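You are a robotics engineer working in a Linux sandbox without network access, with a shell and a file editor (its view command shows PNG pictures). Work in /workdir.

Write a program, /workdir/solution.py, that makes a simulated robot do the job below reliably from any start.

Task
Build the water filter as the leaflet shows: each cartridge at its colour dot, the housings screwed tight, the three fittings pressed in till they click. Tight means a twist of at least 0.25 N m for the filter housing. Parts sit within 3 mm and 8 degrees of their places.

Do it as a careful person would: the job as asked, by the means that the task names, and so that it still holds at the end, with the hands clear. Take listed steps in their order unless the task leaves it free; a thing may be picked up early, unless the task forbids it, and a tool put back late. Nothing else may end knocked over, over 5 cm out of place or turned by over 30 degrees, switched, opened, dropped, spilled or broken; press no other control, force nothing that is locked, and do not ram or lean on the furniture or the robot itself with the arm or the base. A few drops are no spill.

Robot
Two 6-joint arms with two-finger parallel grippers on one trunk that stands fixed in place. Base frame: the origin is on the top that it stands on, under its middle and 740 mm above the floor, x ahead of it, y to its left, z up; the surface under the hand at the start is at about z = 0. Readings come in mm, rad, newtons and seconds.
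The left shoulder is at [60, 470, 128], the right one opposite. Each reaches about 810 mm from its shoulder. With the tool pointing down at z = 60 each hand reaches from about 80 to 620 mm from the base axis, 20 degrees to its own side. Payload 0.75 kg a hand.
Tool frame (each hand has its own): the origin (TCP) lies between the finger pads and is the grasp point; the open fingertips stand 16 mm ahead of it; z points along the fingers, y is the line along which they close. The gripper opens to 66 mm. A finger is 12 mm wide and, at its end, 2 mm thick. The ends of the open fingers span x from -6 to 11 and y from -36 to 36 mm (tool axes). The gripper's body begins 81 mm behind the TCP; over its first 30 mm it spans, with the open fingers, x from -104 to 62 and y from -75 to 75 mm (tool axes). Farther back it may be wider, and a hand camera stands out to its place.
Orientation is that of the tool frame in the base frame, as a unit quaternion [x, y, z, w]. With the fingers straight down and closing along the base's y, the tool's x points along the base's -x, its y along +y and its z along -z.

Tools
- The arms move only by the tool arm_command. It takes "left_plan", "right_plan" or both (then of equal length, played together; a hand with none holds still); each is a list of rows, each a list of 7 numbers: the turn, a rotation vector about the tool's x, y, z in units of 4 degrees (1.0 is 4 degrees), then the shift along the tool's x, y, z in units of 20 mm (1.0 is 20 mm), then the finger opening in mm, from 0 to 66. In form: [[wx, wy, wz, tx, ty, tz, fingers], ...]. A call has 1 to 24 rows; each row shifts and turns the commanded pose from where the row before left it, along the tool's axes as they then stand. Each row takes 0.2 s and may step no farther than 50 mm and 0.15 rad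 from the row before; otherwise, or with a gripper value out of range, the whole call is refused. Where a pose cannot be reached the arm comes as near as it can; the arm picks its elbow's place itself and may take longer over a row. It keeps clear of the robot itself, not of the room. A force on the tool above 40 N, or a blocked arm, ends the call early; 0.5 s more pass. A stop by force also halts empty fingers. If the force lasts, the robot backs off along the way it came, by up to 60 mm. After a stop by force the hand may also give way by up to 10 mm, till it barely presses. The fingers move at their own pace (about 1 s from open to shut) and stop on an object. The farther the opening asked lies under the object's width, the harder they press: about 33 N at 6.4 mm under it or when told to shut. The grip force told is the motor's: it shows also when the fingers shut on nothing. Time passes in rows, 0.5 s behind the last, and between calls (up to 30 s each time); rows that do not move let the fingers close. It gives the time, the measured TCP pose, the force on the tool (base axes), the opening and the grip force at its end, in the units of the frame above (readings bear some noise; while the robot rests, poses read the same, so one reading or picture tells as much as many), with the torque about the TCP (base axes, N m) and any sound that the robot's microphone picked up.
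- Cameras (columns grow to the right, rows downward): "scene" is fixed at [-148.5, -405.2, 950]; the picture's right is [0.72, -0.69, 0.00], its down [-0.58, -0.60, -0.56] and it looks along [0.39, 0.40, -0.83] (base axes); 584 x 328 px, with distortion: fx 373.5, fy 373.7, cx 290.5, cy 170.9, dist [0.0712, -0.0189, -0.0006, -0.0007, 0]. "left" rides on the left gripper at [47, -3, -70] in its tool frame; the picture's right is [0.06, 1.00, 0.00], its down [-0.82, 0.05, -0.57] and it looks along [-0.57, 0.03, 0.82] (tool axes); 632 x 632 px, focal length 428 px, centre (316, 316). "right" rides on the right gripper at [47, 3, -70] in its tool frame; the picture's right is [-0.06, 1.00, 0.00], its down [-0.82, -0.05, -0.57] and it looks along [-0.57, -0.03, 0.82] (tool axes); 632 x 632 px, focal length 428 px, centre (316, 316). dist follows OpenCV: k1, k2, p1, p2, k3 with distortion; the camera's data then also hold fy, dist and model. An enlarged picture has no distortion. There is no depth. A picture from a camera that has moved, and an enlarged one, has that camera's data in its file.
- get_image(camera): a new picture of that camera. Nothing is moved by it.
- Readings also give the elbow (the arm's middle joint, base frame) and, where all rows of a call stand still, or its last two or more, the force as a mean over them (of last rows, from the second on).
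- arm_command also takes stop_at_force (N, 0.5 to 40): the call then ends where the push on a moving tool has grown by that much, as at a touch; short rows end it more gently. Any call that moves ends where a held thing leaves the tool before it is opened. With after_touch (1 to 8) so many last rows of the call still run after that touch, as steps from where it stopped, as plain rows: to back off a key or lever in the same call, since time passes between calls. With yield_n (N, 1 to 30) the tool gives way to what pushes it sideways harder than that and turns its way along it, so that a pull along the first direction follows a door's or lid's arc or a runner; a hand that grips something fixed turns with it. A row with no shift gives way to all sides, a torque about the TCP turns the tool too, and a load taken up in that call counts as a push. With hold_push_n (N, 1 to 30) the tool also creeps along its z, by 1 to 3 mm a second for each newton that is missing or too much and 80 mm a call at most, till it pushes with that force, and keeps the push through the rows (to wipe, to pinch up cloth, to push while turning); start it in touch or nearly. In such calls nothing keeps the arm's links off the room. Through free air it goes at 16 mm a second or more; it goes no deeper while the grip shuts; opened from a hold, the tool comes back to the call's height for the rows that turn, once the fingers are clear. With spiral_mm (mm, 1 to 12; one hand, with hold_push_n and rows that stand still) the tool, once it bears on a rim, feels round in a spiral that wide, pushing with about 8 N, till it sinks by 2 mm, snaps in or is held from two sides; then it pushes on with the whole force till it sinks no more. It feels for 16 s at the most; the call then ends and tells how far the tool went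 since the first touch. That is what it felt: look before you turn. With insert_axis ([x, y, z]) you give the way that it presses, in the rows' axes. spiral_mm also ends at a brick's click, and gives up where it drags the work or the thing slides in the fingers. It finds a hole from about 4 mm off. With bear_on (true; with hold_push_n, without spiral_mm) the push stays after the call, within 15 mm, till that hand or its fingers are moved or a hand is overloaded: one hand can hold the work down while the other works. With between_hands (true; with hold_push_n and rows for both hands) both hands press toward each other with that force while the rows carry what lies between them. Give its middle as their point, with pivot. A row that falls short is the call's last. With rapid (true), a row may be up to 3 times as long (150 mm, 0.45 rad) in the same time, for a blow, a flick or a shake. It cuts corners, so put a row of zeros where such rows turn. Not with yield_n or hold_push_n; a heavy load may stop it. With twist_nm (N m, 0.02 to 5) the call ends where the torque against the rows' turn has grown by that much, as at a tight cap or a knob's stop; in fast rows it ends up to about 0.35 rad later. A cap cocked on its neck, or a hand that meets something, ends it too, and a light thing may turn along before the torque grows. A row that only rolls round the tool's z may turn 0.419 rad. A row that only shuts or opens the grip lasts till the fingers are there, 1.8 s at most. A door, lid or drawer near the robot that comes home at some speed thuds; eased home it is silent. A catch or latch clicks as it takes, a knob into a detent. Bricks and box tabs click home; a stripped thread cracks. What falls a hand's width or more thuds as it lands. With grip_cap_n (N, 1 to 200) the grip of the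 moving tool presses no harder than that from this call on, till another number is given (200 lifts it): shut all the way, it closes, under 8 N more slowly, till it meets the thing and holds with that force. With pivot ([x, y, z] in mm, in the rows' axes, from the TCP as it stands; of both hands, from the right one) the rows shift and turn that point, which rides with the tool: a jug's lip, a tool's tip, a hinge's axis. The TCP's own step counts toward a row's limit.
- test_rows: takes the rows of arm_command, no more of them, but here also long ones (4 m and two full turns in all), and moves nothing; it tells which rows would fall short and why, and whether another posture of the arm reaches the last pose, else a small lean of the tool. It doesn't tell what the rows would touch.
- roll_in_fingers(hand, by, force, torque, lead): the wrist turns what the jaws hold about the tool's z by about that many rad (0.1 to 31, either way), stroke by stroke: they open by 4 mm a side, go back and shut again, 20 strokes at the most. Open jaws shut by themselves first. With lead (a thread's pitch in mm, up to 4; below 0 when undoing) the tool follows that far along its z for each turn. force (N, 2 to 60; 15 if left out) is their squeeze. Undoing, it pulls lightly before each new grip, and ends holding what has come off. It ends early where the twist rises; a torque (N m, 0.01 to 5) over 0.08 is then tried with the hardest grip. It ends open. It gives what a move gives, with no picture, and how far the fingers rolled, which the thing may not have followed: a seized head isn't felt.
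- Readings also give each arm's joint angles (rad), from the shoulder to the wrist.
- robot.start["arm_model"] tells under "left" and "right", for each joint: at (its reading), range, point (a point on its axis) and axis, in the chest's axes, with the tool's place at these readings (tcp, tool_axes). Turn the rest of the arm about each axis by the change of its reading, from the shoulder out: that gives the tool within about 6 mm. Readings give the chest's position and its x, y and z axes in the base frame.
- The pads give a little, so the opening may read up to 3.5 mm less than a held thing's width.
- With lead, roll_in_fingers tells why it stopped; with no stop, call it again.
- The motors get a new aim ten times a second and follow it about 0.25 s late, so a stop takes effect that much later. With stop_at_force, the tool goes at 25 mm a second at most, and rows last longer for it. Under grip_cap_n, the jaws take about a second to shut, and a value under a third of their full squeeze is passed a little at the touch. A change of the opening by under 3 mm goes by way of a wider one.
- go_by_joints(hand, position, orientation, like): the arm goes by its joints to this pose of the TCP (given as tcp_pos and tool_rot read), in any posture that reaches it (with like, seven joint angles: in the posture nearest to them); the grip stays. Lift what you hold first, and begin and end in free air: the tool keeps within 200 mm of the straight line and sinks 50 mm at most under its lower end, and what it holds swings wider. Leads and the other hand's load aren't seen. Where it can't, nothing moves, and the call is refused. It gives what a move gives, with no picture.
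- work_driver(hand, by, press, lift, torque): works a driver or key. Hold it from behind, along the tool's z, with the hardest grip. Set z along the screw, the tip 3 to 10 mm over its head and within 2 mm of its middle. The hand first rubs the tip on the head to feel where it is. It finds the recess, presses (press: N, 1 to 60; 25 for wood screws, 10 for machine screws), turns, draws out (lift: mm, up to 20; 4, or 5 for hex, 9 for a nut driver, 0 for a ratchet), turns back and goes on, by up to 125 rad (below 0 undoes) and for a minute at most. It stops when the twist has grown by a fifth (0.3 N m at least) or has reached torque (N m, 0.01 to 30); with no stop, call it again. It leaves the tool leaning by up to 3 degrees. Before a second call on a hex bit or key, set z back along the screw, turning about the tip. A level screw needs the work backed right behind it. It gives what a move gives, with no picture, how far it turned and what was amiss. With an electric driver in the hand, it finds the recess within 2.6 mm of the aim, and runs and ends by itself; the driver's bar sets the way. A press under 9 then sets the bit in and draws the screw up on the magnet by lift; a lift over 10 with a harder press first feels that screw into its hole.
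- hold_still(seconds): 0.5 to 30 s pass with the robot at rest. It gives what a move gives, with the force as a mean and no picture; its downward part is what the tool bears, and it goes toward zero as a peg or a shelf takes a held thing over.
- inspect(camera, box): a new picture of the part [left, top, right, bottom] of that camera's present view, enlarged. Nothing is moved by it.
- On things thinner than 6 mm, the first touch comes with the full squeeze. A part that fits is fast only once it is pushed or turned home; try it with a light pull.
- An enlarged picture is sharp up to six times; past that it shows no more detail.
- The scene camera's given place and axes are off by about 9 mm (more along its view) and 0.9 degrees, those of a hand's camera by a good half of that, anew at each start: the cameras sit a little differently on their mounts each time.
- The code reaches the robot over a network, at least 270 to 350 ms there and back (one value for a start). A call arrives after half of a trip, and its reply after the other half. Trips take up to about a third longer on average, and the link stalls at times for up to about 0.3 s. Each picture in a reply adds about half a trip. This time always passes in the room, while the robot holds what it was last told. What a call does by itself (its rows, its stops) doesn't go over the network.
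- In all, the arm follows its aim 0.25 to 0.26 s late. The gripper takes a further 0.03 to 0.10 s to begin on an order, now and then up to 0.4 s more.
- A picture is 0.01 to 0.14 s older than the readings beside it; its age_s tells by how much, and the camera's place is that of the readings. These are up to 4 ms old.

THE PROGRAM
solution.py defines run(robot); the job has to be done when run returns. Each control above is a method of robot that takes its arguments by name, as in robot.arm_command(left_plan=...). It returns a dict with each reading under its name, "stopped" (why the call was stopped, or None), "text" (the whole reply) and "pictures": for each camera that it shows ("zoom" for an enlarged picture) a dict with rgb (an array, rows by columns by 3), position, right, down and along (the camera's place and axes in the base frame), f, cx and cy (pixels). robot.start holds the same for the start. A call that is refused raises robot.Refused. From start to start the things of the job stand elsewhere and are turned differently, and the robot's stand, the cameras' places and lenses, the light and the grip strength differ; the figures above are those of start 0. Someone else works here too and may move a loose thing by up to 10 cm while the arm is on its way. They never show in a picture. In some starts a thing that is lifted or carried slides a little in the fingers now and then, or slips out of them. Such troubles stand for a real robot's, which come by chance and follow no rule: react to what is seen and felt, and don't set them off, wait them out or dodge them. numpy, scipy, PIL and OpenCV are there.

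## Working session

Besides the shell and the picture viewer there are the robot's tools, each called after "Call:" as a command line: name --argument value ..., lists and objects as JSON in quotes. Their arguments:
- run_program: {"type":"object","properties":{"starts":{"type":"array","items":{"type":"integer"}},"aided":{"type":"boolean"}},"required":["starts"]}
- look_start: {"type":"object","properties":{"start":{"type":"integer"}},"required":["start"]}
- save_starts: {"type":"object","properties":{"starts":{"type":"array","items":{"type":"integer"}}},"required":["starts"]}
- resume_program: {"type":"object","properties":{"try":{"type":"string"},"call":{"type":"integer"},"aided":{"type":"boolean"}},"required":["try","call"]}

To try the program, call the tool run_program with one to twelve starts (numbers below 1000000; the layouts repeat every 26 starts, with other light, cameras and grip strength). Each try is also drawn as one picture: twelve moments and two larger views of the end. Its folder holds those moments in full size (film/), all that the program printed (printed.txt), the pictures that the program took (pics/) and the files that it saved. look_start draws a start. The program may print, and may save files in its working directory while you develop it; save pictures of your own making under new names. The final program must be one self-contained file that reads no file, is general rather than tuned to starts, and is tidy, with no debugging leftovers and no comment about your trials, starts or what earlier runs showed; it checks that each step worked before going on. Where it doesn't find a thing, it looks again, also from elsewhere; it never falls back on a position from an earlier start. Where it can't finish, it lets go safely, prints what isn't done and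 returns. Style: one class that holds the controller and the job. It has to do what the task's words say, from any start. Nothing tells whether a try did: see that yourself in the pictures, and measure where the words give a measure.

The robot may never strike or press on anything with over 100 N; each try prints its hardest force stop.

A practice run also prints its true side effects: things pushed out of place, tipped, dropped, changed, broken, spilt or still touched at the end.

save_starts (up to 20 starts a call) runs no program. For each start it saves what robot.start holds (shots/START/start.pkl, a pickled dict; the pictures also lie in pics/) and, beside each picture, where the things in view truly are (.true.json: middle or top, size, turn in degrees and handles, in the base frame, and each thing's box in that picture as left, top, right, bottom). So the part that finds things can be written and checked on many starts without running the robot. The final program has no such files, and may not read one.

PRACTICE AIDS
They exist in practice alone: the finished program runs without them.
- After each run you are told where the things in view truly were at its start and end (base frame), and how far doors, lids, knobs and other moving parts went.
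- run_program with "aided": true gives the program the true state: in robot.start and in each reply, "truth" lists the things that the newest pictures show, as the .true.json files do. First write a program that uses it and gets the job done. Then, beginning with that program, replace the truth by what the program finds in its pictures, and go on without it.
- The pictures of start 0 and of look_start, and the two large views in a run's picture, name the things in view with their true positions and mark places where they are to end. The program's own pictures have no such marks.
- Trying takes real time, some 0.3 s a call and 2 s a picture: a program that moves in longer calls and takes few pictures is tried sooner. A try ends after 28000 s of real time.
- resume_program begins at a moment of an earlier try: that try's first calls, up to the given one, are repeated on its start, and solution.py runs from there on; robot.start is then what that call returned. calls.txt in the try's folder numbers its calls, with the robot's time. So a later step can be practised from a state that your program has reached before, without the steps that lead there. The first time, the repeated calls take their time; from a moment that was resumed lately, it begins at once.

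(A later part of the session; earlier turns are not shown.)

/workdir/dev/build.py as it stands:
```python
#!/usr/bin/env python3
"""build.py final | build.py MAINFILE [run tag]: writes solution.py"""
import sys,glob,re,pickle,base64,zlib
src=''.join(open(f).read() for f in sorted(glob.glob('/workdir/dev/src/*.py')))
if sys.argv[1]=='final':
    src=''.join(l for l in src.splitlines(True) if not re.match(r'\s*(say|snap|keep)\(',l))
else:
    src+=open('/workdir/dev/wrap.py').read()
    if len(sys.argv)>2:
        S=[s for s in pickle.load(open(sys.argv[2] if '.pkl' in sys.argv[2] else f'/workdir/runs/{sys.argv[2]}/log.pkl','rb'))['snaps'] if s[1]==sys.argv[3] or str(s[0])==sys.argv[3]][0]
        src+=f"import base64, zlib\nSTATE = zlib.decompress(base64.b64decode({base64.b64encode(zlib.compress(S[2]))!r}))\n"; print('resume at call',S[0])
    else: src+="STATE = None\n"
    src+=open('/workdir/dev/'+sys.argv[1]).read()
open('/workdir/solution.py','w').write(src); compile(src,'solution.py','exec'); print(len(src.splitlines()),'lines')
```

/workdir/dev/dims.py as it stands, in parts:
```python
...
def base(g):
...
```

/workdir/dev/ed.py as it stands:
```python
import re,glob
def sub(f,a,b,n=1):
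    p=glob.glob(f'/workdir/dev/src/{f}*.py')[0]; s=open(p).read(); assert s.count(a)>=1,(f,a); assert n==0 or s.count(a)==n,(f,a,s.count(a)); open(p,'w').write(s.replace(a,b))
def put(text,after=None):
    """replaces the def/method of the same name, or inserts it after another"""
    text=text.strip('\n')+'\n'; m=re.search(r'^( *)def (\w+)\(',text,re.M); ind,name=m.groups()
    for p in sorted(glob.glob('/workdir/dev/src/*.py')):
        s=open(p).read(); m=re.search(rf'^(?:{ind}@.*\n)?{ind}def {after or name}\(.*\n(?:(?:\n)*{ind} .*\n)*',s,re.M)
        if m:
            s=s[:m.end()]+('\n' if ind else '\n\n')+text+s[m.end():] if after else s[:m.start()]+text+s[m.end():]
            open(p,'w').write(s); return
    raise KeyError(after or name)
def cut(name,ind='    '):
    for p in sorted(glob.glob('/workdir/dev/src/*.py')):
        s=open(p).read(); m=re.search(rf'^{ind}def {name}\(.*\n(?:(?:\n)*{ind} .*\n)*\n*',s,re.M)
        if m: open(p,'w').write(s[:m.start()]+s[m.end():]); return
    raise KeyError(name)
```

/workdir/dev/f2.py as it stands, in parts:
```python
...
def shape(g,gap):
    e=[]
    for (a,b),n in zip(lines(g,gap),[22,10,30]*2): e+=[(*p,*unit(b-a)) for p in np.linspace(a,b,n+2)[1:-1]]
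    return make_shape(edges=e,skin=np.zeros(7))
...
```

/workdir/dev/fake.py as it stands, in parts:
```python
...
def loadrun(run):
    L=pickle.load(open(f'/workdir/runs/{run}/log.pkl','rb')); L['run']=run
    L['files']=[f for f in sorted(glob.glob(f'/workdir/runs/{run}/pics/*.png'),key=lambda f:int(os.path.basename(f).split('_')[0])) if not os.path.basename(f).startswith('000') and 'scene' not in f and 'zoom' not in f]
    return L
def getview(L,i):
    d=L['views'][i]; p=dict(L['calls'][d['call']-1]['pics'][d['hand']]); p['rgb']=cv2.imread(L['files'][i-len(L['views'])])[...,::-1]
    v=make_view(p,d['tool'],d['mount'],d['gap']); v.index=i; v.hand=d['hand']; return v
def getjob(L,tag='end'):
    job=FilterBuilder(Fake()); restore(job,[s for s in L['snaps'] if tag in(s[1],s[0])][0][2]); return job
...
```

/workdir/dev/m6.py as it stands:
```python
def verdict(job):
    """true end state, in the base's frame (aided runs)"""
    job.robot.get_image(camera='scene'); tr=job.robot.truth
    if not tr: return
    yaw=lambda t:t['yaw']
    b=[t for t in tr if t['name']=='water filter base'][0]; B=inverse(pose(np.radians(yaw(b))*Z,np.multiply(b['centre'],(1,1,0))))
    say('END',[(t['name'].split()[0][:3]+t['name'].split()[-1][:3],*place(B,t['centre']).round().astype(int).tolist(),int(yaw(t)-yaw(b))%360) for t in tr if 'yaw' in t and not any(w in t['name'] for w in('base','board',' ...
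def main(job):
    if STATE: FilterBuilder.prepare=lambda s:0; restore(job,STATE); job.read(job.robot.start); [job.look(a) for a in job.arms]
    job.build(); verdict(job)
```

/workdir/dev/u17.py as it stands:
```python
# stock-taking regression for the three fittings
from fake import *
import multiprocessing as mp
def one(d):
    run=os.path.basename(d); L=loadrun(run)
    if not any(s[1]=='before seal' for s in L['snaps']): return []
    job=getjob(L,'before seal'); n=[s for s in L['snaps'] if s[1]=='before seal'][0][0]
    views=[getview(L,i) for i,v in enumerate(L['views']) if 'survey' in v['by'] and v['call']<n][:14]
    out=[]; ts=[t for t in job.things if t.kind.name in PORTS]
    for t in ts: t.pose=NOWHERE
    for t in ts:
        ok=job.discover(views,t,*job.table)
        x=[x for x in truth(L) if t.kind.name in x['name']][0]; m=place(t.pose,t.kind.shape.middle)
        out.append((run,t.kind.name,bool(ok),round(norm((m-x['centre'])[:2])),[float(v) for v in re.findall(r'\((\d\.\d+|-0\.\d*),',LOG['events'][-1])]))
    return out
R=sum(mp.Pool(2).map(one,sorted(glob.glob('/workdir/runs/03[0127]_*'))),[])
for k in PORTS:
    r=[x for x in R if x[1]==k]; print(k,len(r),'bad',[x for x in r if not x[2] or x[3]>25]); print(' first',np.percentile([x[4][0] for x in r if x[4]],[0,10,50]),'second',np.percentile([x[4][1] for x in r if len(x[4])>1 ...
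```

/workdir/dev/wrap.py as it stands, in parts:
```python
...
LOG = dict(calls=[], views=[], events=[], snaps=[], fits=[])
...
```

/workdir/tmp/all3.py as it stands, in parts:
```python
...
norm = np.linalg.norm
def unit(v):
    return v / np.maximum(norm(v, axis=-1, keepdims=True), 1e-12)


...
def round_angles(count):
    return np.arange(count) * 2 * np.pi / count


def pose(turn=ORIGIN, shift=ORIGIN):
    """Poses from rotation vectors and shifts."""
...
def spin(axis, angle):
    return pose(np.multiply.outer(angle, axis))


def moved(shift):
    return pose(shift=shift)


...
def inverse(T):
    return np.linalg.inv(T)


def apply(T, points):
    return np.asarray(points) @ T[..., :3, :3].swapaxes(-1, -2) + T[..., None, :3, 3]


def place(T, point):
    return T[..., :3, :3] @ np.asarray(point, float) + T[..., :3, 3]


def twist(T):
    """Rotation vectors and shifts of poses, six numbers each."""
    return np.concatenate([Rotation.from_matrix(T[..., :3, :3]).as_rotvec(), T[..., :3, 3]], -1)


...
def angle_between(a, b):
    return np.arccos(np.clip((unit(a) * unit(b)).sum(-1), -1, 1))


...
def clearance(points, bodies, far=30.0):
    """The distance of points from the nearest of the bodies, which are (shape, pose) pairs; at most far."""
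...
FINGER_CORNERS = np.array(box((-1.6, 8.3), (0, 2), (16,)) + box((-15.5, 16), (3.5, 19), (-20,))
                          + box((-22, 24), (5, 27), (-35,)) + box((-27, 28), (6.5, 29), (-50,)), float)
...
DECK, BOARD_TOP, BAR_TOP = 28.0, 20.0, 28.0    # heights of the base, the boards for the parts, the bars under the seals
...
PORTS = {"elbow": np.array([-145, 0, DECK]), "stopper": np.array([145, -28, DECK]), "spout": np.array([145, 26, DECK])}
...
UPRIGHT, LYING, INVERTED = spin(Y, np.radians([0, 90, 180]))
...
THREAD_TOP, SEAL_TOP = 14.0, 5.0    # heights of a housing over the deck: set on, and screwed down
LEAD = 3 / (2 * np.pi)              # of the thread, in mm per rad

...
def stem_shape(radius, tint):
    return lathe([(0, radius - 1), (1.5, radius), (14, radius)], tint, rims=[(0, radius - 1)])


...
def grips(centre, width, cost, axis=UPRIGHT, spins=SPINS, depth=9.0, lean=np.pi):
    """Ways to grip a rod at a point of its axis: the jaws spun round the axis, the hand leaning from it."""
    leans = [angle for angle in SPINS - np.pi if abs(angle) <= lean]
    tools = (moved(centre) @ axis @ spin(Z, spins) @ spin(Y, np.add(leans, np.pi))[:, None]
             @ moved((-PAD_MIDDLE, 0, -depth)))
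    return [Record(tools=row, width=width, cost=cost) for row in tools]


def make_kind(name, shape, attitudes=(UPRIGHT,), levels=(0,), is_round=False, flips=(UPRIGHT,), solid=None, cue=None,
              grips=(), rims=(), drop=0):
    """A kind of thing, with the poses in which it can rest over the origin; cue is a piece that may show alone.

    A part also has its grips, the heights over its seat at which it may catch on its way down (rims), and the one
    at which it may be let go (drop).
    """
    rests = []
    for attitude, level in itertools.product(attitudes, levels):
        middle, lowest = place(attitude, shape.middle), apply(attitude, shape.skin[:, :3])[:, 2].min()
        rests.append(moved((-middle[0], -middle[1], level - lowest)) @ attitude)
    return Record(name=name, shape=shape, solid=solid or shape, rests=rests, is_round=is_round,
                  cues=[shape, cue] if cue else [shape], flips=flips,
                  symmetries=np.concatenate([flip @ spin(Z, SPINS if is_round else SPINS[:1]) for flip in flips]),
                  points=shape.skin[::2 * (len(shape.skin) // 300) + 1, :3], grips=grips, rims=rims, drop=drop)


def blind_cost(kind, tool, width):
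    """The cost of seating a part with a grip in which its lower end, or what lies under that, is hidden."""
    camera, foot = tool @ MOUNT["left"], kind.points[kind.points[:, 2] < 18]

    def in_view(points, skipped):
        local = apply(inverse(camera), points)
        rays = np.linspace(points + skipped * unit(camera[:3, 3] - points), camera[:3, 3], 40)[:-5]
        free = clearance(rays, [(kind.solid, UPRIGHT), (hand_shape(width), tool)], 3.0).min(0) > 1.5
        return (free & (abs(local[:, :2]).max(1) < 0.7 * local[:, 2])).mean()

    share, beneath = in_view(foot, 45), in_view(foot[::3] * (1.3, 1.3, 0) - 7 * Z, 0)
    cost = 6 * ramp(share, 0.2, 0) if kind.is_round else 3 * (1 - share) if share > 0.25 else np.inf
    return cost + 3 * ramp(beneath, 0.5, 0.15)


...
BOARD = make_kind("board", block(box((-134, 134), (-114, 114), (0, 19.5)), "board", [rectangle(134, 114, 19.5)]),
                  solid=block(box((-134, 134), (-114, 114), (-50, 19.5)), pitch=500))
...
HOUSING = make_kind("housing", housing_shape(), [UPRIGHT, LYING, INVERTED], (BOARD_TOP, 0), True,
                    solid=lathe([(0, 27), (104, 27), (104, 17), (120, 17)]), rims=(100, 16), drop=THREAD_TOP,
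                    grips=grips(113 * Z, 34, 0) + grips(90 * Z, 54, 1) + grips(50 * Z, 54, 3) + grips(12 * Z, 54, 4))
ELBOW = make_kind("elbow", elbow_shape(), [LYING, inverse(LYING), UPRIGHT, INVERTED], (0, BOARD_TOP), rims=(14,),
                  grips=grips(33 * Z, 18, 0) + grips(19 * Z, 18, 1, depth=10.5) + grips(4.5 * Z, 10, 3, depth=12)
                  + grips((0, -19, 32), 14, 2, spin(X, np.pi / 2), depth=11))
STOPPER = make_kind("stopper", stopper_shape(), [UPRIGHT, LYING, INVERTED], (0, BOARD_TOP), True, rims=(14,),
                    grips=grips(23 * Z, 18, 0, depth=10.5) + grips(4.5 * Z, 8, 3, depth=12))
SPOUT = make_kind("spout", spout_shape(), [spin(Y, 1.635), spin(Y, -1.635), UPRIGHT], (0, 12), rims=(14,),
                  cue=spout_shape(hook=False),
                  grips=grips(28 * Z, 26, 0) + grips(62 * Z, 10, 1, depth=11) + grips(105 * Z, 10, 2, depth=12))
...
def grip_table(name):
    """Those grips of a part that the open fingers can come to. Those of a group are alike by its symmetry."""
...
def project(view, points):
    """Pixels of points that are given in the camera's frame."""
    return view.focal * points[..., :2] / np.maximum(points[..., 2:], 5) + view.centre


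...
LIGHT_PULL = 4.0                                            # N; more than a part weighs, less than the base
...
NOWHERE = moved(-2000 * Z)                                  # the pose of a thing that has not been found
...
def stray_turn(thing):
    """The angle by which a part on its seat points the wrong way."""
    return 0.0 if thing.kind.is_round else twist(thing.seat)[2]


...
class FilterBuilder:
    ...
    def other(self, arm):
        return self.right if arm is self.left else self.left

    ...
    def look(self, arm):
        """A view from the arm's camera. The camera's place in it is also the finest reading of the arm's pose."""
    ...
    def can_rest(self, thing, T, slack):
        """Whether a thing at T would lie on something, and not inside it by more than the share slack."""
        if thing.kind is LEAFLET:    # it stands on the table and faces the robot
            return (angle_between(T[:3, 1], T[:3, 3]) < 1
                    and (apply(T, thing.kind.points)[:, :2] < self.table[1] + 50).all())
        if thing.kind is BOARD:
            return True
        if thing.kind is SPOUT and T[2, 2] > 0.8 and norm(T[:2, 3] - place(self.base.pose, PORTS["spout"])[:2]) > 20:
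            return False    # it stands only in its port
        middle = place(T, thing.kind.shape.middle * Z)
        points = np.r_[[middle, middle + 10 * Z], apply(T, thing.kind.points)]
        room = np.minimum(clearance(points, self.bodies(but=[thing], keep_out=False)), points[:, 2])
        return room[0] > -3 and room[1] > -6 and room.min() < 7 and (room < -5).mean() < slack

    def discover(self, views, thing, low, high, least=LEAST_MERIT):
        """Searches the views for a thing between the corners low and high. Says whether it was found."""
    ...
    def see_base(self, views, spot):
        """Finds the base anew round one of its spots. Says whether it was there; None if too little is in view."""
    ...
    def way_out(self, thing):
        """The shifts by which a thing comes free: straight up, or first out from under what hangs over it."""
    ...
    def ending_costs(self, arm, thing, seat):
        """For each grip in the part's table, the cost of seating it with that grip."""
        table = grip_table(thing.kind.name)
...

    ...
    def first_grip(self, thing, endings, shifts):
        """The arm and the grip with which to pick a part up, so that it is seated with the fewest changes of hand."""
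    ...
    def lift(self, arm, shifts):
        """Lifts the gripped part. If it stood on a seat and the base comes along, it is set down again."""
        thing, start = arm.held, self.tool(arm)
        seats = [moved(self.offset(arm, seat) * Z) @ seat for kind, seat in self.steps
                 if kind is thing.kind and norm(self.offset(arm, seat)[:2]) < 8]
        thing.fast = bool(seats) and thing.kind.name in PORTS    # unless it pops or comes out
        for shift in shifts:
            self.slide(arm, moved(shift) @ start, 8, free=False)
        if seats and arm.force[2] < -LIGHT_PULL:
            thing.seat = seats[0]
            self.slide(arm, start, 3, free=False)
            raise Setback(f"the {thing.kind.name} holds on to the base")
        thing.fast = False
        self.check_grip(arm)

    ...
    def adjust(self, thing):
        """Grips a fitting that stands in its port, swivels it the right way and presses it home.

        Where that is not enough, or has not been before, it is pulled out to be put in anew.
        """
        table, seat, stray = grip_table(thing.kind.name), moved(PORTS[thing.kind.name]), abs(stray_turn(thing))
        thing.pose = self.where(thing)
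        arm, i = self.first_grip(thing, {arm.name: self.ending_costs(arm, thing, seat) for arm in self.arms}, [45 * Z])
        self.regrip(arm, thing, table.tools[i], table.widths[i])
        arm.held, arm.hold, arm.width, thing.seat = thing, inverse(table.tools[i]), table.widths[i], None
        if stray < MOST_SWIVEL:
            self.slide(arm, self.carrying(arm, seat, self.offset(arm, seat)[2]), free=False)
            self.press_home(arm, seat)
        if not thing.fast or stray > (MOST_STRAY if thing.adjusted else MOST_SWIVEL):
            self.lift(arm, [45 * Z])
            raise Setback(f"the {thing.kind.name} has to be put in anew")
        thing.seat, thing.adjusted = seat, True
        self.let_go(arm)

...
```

```bash
cd /workdir/dev; cat > /tmp/e.py <<'E'
import sys; sys.path.insert(0,'/workdir/dev')
from ed import *
sub('f_','''        if thing.kind is SPOUT and T[2, 2] > 0.8 and norm(T[:2, 3] - place(self.base.pose, PORTS["spout"])[:2]) > 20:
            return False    # it stands only in its port
''','''        if thing.kind.name in PORTS and T[2, 2] > 0.8:    # a fitting may stand in a hole, the spout nowhere else
            depth = -clearance(T[:3, 3], [(BOARD.solid, other.pose) for other in self.things if other.kind is BOARD])
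            in_hole = min(abs(depth - STEM), norm(T[:3, 3] - place(self.base.pose, PORTS[thing.kind.name]))) < 8
            if in_hole or thing.kind is SPOUT:
                return in_hole
''')
sub('c_','''LEAD = 3 / (2 * np.pi) ''','''STEM = 14.0                         # length by which a fitting goes into its port, or into a hole of a board
LEAD = 3 / (2 * np.pi) ''')
sub('c_','(1.5, radius), (14, radius)]','(1.5, radius), (STEM, radius)]')
sub('c_','rims=(14,)','rims=(STEM,)',3)
sub('c_','spin(Y, -1.635), UPRIGHT]','spin(Y, -1.635)]')
sub('c_','in itertools.product(attitudes, levels):','in [*itertools.product(attitudes, levels)] + [(UPRIGHT, BOARD_TOP - STEM)] * (name in PORTS):')
sub('c_','grips(23 * Z, 18, 0, depth=10.5)','grips(25.5 * Z, 18, 0, depth=10.5)')
sub('c_','''    """The cost of seating a part with a grip in which its lower end, or what lies under that, is hidden."""
''','''    """The cost of seating a part with a grip in which its lower end, or what lies under that, is hidden."""
    if kind.name in PORTS and apply(tool, FINGER_CORNERS[:4])[:, 2].min() < STEM + 0.5:
        return np.inf    # the fingertips would come down on the port before the fitting clicks
''')
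sub('i_','''        table, seat, stray = grip_table(thing.kind.name), moved(PORTS[thing.kind.name]), abs(stray_turn(thing))
''','''        table, stray = grip_table(thing.kind.name), abs(stray_turn(thing))
        seat = pose((twist(thing.seat)[2] - stray_turn(thing)) * Z, PORTS[thing.kind.name])
''')
sub('h_','if seats and arm.force[2] < -LIGHT_PULL:','if seats and arm.force[2] < -LIGHT_PULL and not self.see_base([self.look(arm)], seats[0][:3, 3]):')
E
python /tmp/e.py; python build.py final; python lint.py 1 | tail -2; cat > /tmp/q.py <<'E'
import sys; sys.path.insert(0,'/workdir/dev')
from fake import *
for k in (ELBOW,STOPPER,SPOUT):
    t=grip_table(k.name); print(k.name,len(t.tools),(t.blind_costs<np.inf).sum(),sorted({(int(w),round(np.degrees(angle_between(T[:3,2],-Z))),round(apply(T,FINGER_CORNERS[:4])[:,2].min()-14,1)) for T,w,b in zip(t.tools,t.widths,t.blind_costs) if b<np.inf and w>14}))
E
python /tmp/q.py; sed -e "s#sorted(glob.glob('/workdir/runs/03\[0127\]_\*'))#['028_start37','031_start63','037_start92','037_start90']#" u17.py > /tmp/u17b.py; cp /tmp/u17b.py .; time python u17b.py
```

```text
2038 lines
unused methods {'build', '__init__'}
long lines 0
elbow 1136 579 [(18, 0, 12.0), (18, 15, 10.8), (18, 15, 11.1), (18, 30, 10.2), (18, 30, 10.7), (18, 45, 10.2), (18, 45, 10.9), (18, 60, 10.7), (18, 60, 11.7), (18, 75, 11.9), (18, 75, 12.9), (18, 90, 0.6), (18, 90, 13.5), (18, 90, 14.6), (18, 105, 1.1), (18, 105, 2.2), (18, 105, 15.5), (18, 105, 16.6), (18, 120, 3.0), (18, 120, 3.9), (18, 120, 18.7), (18, 135, 5.0), (18, 135, 5.8), (18, 135, 20.8), (18, 150, 7.0), (18, 150, 7.6), (18, 165, 8.9), (18, 165, 9.2), (18, 180, 10.5)]
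stopper 904 576 [(18, 0, 6.0), (18, 15, 4.8), (18, 15, 5.0), (18, 30, 4.0), (18, 30, 4.5), (18, 45, 3.7), (18, 45, 4.5), (18, 60, 4.0), (18, 60, 4.9), (18, 75, 4.8), (18, 75, 5.8), (18, 90, 6.0), (18, 90, 7.1), (18, 105, 7.6), (18, 105, 8.7), (18, 120, 9.5), (18, 120, 10.4), (18, 135, 11.5), (18, 135, 12.3), (18, 150, 13.5), (18, 150, 14.1), (18, 165, 15.4), (18, 165, 15.7), (18, 180, 17.0)]
spout 1044 587 [(26, 45, 5.2), (26, 45, 5.9), (26, 60, 5.7), (26, 60, 6.7), (26, 75, 6.9), (26, 75, 7.9), (26, 90, 8.5), (26, 90, 9.6), (26, 105, 10.5), (26, 105, 11.6), (26, 120, 12.7), (26, 120, 13.7), (26, 135, 15.8), (26, 150, 17.9)]
elbow 4 bad [('037_start92', 'elbow', False, 661, [0.27, 0.18, 0.15])]
 first [0.27 0.32 0.43] second [0.19 0.24 0.25]
stopper 4 bad []
 first [0.74 0.76 0.8 ] second [0.64 0.81 0.87]
spout 4 bad []
 first [0.57 0.58 0.61] second [0.32 0.58 0.66]
real	1m20.642s
user	2m33.403s
sys	0m4.365s
```

```bash
cd /workdir/dev; sed -i 's/blind_costs/awkward/g; s/blind_cost/awkwardness/g; s/min() < STEM + 0.5:/min() < STEM + 1.5:/' src/*.py; cat > /tmp/e.py <<'E'
import sys; sys.path.insert(0,'/workdir/dev')
from ed import *
sub('c_','''"""The cost of seating a part with a grip in which its lower end, or what lies under that, is hidden."""''','''"""The cost of seating a part with a grip that is too low, or hides its lower end or what lies under that."""''')
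E
python /tmp/e.py; cat > u19.py <<'E'
# fittings painted into the board's holes
from fake import *
import multiprocessing as mp
def paint(v,kind,T,col):
    for a,b,r0,r1,_ in kind.shape.rods:
        if max(a[2],b[2])<=14.01: continue
        z=unit(b-a); x=unit(np.cross(z,(1,.3,.2))); y=np.cross(z,x); c=np.array([np.cos(t)*x+np.sin(t)*y for t in round_angles(32)])
        P=apply(inverse(v.camera)@T,np.r_[a+r0*c,b+r1*c])
        if P[:,2].min()<20: continue
        m=np.zeros(v.image.shape[:2],np.uint8); cv2.fillConvexPoly(m,cv2.convexHull((project(v,P)*16).astype(np.int32)),255,cv2.LINE_AA,4)
        m=(cv2.GaussianBlur(m.astype(np.float32),(0,0),.8)/255*v.free)[...,None]; v.image=(v.image*(1-m)+m*np.float32(col)).astype(np.float32)
def one(run):
    L=loadrun(run); job=getjob(L,'before seal'); n=[s for s in L['snaps'] if s[1]=='before seal'][0][0]
    views=[getview(L,i) for i,v in enumerate(L['views']) if 'survey' in v['by'] and v['call']<n][:14]
    B=[t for t in job.things if t.kind is BOARD and t.pose[1,3]<0][0].pose; B=B if B[0,0]>0 else B@spin(Z,np.pi); out=[]
    for kind,xy,col in ((ELBOW,(-93,-64),(35,55,120)),(STOPPER,(-38,-64),(150,50,45))):
        T=B@pose(-np.pi/2*Z,(*xy,6))
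        for v in views: paint(v,kind,T,col)
        t=[t for t in job.things if t.kind is kind][0]; t.not_at=[t.pose]; t.pose=NOWHERE
        ok=job.discover(views,t,T[:2,3]-60,T[:2,3]+60); out.append((kind.name,ok,(twist(inverse(T)@t.pose)*[57,57,57,1,1,1]).round(1)))
    for kind in (ELBOW,STOPPER):
        t=[t for t in job.things if t.kind is kind][0]; job.things=[x for x in job.things if x.kind is not HOUSING]; seat=moved(PORTS[kind.name])
        job.first_grip(t,{a.name:job.ending_costs(a,t,seat) for a in job.arms},job.way_out(t)); out+=LOG['events'][-2:]
    return out
for r in mp.Pool(2).map(one,['037_start90','037_start83','037_start95','037_start100']): print(r)
E
time python u19.py
```

```text
multiprocessing.pool.RemoteTraceback: 
"""
Traceback (most recent call last):
  File "/workdir/dev/u19.py", line 23, in one
    job.first_grip(t,{a.name:job.ending_costs(a,t,seat) for a in job.arms},job.way_out(t)); out+=LOG['events'][-2:]
    ~~~~~~~~~~~~~~^^^^^^^^^^^^^^^^^^^^^^^^^^^^^^^^^^^^^^^^^^^^^^^^^^^^^^^^^^^^^^^^^^^^^^^^
  File "/workdir/tmp/all1.py", line 1604, in first_grip
    raise Setback(f"there is no way to grip the {thing.kind.name}")
lib.Setback: there is no way to grip the stopper
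"""

The above exception was the direct cause of the following exception:

Traceback (most recent call last):
  File "/workdir/dev/u19.py", line 25, in <module>
    for r in mp.Pool(2).map(one,['037_start90','037_start83','037_start95','037_start100']): print(r)
             ~~~~~~~~~~~~~~^^^^^^^^^^^^^^^^^^^^^^^^^^^^^^^^^^^^^^^^^^^^^^^^^^^^^^^^^^^^^^^^
lib.Setback: there is no way to grip the stopper

real	0m31.474s
user	1m1.053s
sys	0m0.293s
```

```bash
cd /workdir/dev; sed -i 's/^        job.first_grip(t,\(.*\)); out+=/        with contextlib.suppress(Setback): job.first_grip(t,\1)\n        out+=/; s/\.round(1)))$/.round(1),LOG["events"][-1][12:150].replace("array","")))/' u19.py; time python u19.py
```

```text
[('elbow', True, array([ 0.2, -0.5,  1.3,  0.1,  0.7,  0.3]), ' elbow [(0.57, ([ 212., -321.,   28.])), (0.5, ([ 212., -320.,   24.])), (0.41, ([ 212., -322.,   40.]))]'), ('stopper', True, array([-0.1, -0.6, 89.8,  0.6, -0.6,  0.8]), ' stopper [(0.31, ([ 274., -322.,   23.])), (0.21, ([ 274., -322.,   36.])), (0.2, ([ 275., -322.,   16.]))]'), '[0] grips [  0 122] [39, 108] [  0 122] 1.10', '[0] pick right 18 cost 0.14 1.10 lean 15.03 [ 0.  0. 45.]', '[0] grips [  0 138] [216, 120] [  0 138] 1.85', '[0] pick right 18 cost 0.92 1.85 lean 44.96 [ 0.  0. 45.]']
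[('elbow', True, array([-0.1, -0.1, -2.7,  0.7, -0. ,  0.7]), ' elbow [(0.58, ([ 269., -325.,   28.])), (0.55, ([ 269., -325.,   24.])), (0.44, ([ 270., -325.,   40.]))]'), ('stopper', False, array([   -0.2,    -0.1,    89.5,  -319.8,  -335.2, -2006.5]), ' stopper [(0.13, ([ 334., -324.,   36.])), (0.12, ([ 330., -326.,   17.])), (0.12, ([ 332., -325.,   22.]))]'), '[0] grips [  0 137] [126, 53] [  0 137] 3.92', '[0] pick right 18 cost 3.45 3.92 lean 29.97 [ 0.  0. 45.]', '[0] pick right 18 cost 3.45 3.92 lean 29.97 [ 0.  0. 45.]', '[0] grips [0 0] [192, 144] [0 0] inf']
[('elbow', True, array([ 0.1,  0.4, -2.6,  0.2,  0.5, -0.2]), ' elbow [(0.53, ([ 221., -388.,   28.])), (0.47, ([ 221., -388.,   40.])), (0.46, ([ 219., -387.,   24.]))]'), ('stopper', False, array([    0.4,     0.2,    95.4,  -377.4,  -319.8, -2005.3]), ' stopper [(0.11, ([ 283., -394.,   23.])), (0.1, ([ 284., -395.,   36.])), (0.06, ([ 283., -394.,   17.]))]'), '[0] grips [ 0 95] [144, 19] [ 0 95] 60.41', '[0] pick right 18 cost 0.41 15.23 lean 30.01 [ 0.  0. 45.]', '[0] pick right 18 cost 0.41 15.23 lean 30.01 [ 0.  0. 45.]', '[0] grips [0 0] [144, 216] [0 0] inf']
[('elbow', True, array([ 0.4,  0.3, -1.8,  0.4,  0.7,  0.9]), ' elbow [(0.57, ([ 266., -370.,   28.])), (0.53, ([ 266., -370.,   24.])), (0.4, ([ 267., -370.,   41.]))]'), ('stopper', False, array([    0.4,    -0.1,    89.1,  -378.3,  -313.5, -2006.5]), ' stopper [(0.2, ([ 329., -370.,   23.])), (0.18, ([ 330., -369.,   17.])), (0.15, ([ 328., -369.,   35.]))]'), '[0] grips [  0 118] [104, 26] [  0 118] 3.22', '[0] pick right 18 cost 2.30 3.22 lean 45.02 [ 0.  0. 45.]', '[0] pick right 18 cost 2.30 3.22 lean 45.02 [ 0.  0. 45.]', '[0] grips [0 0] [216, 216] [0 0] inf']
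real	0m31.272s
user	1m0.588s
sys	0m0.326s
```

```bash
cd /workdir/dev; sed -i 's/(ELBOW,(-93,-64)/(ELBOW,(-110,-95)/; s/(STOPPER,(-38,-64)/(STOPPER,(-93,-64)/' u19.py; python u19.py | grep -o "('stopper'.*\]')" 
```

```text
('stopper', False, array([   -0.1,    -0.6,    89.8,  -304.8,  -211.4, -2010.2]), ' stopper [(0.26, ([ 221., -321.,   36.])), (0.25, ([ 221., -321.,   23.])), (0.23, ([ 221., -320.,   17.]))]')
('stopper', False, array([   -0.2,    -0.1,    89.5,  -319.8,  -280.2, -2006.5]), ' stopper [(0.22, ([ 276., -326.,   17.])), (0.21, ([ 279., -325.,   35.])), (0.2, ([ 277., -325.,   23.]))]')
('stopper', False, array([    0.4,     0.2,    95.4,  -377.4,  -264.8, -2005.3]), ' stopper [(0.3, ([ 229., -388.,   36.])), (0.24, ([ 228., -388.,   23.])), (0.17, ([ 224., -389.,   16.]))]')
('stopper', False, array([    0.4,    -0.1,    89.1,  -378.3,  -258.5, -2006.5]), ' stopper [(0.27, ([ 274., -369.,   23.])), (0.24, ([ 274., -369.,   36.])), (0.22, ([ 275., -370.,   17.]))]')
```

```bash
cd /workdir/dev; python build.py final; python lint.py 1 | tail -1; cp -r src src_039; python build.py m6.py
```

```text
2038 lines
long lines 0
2135 lines
```

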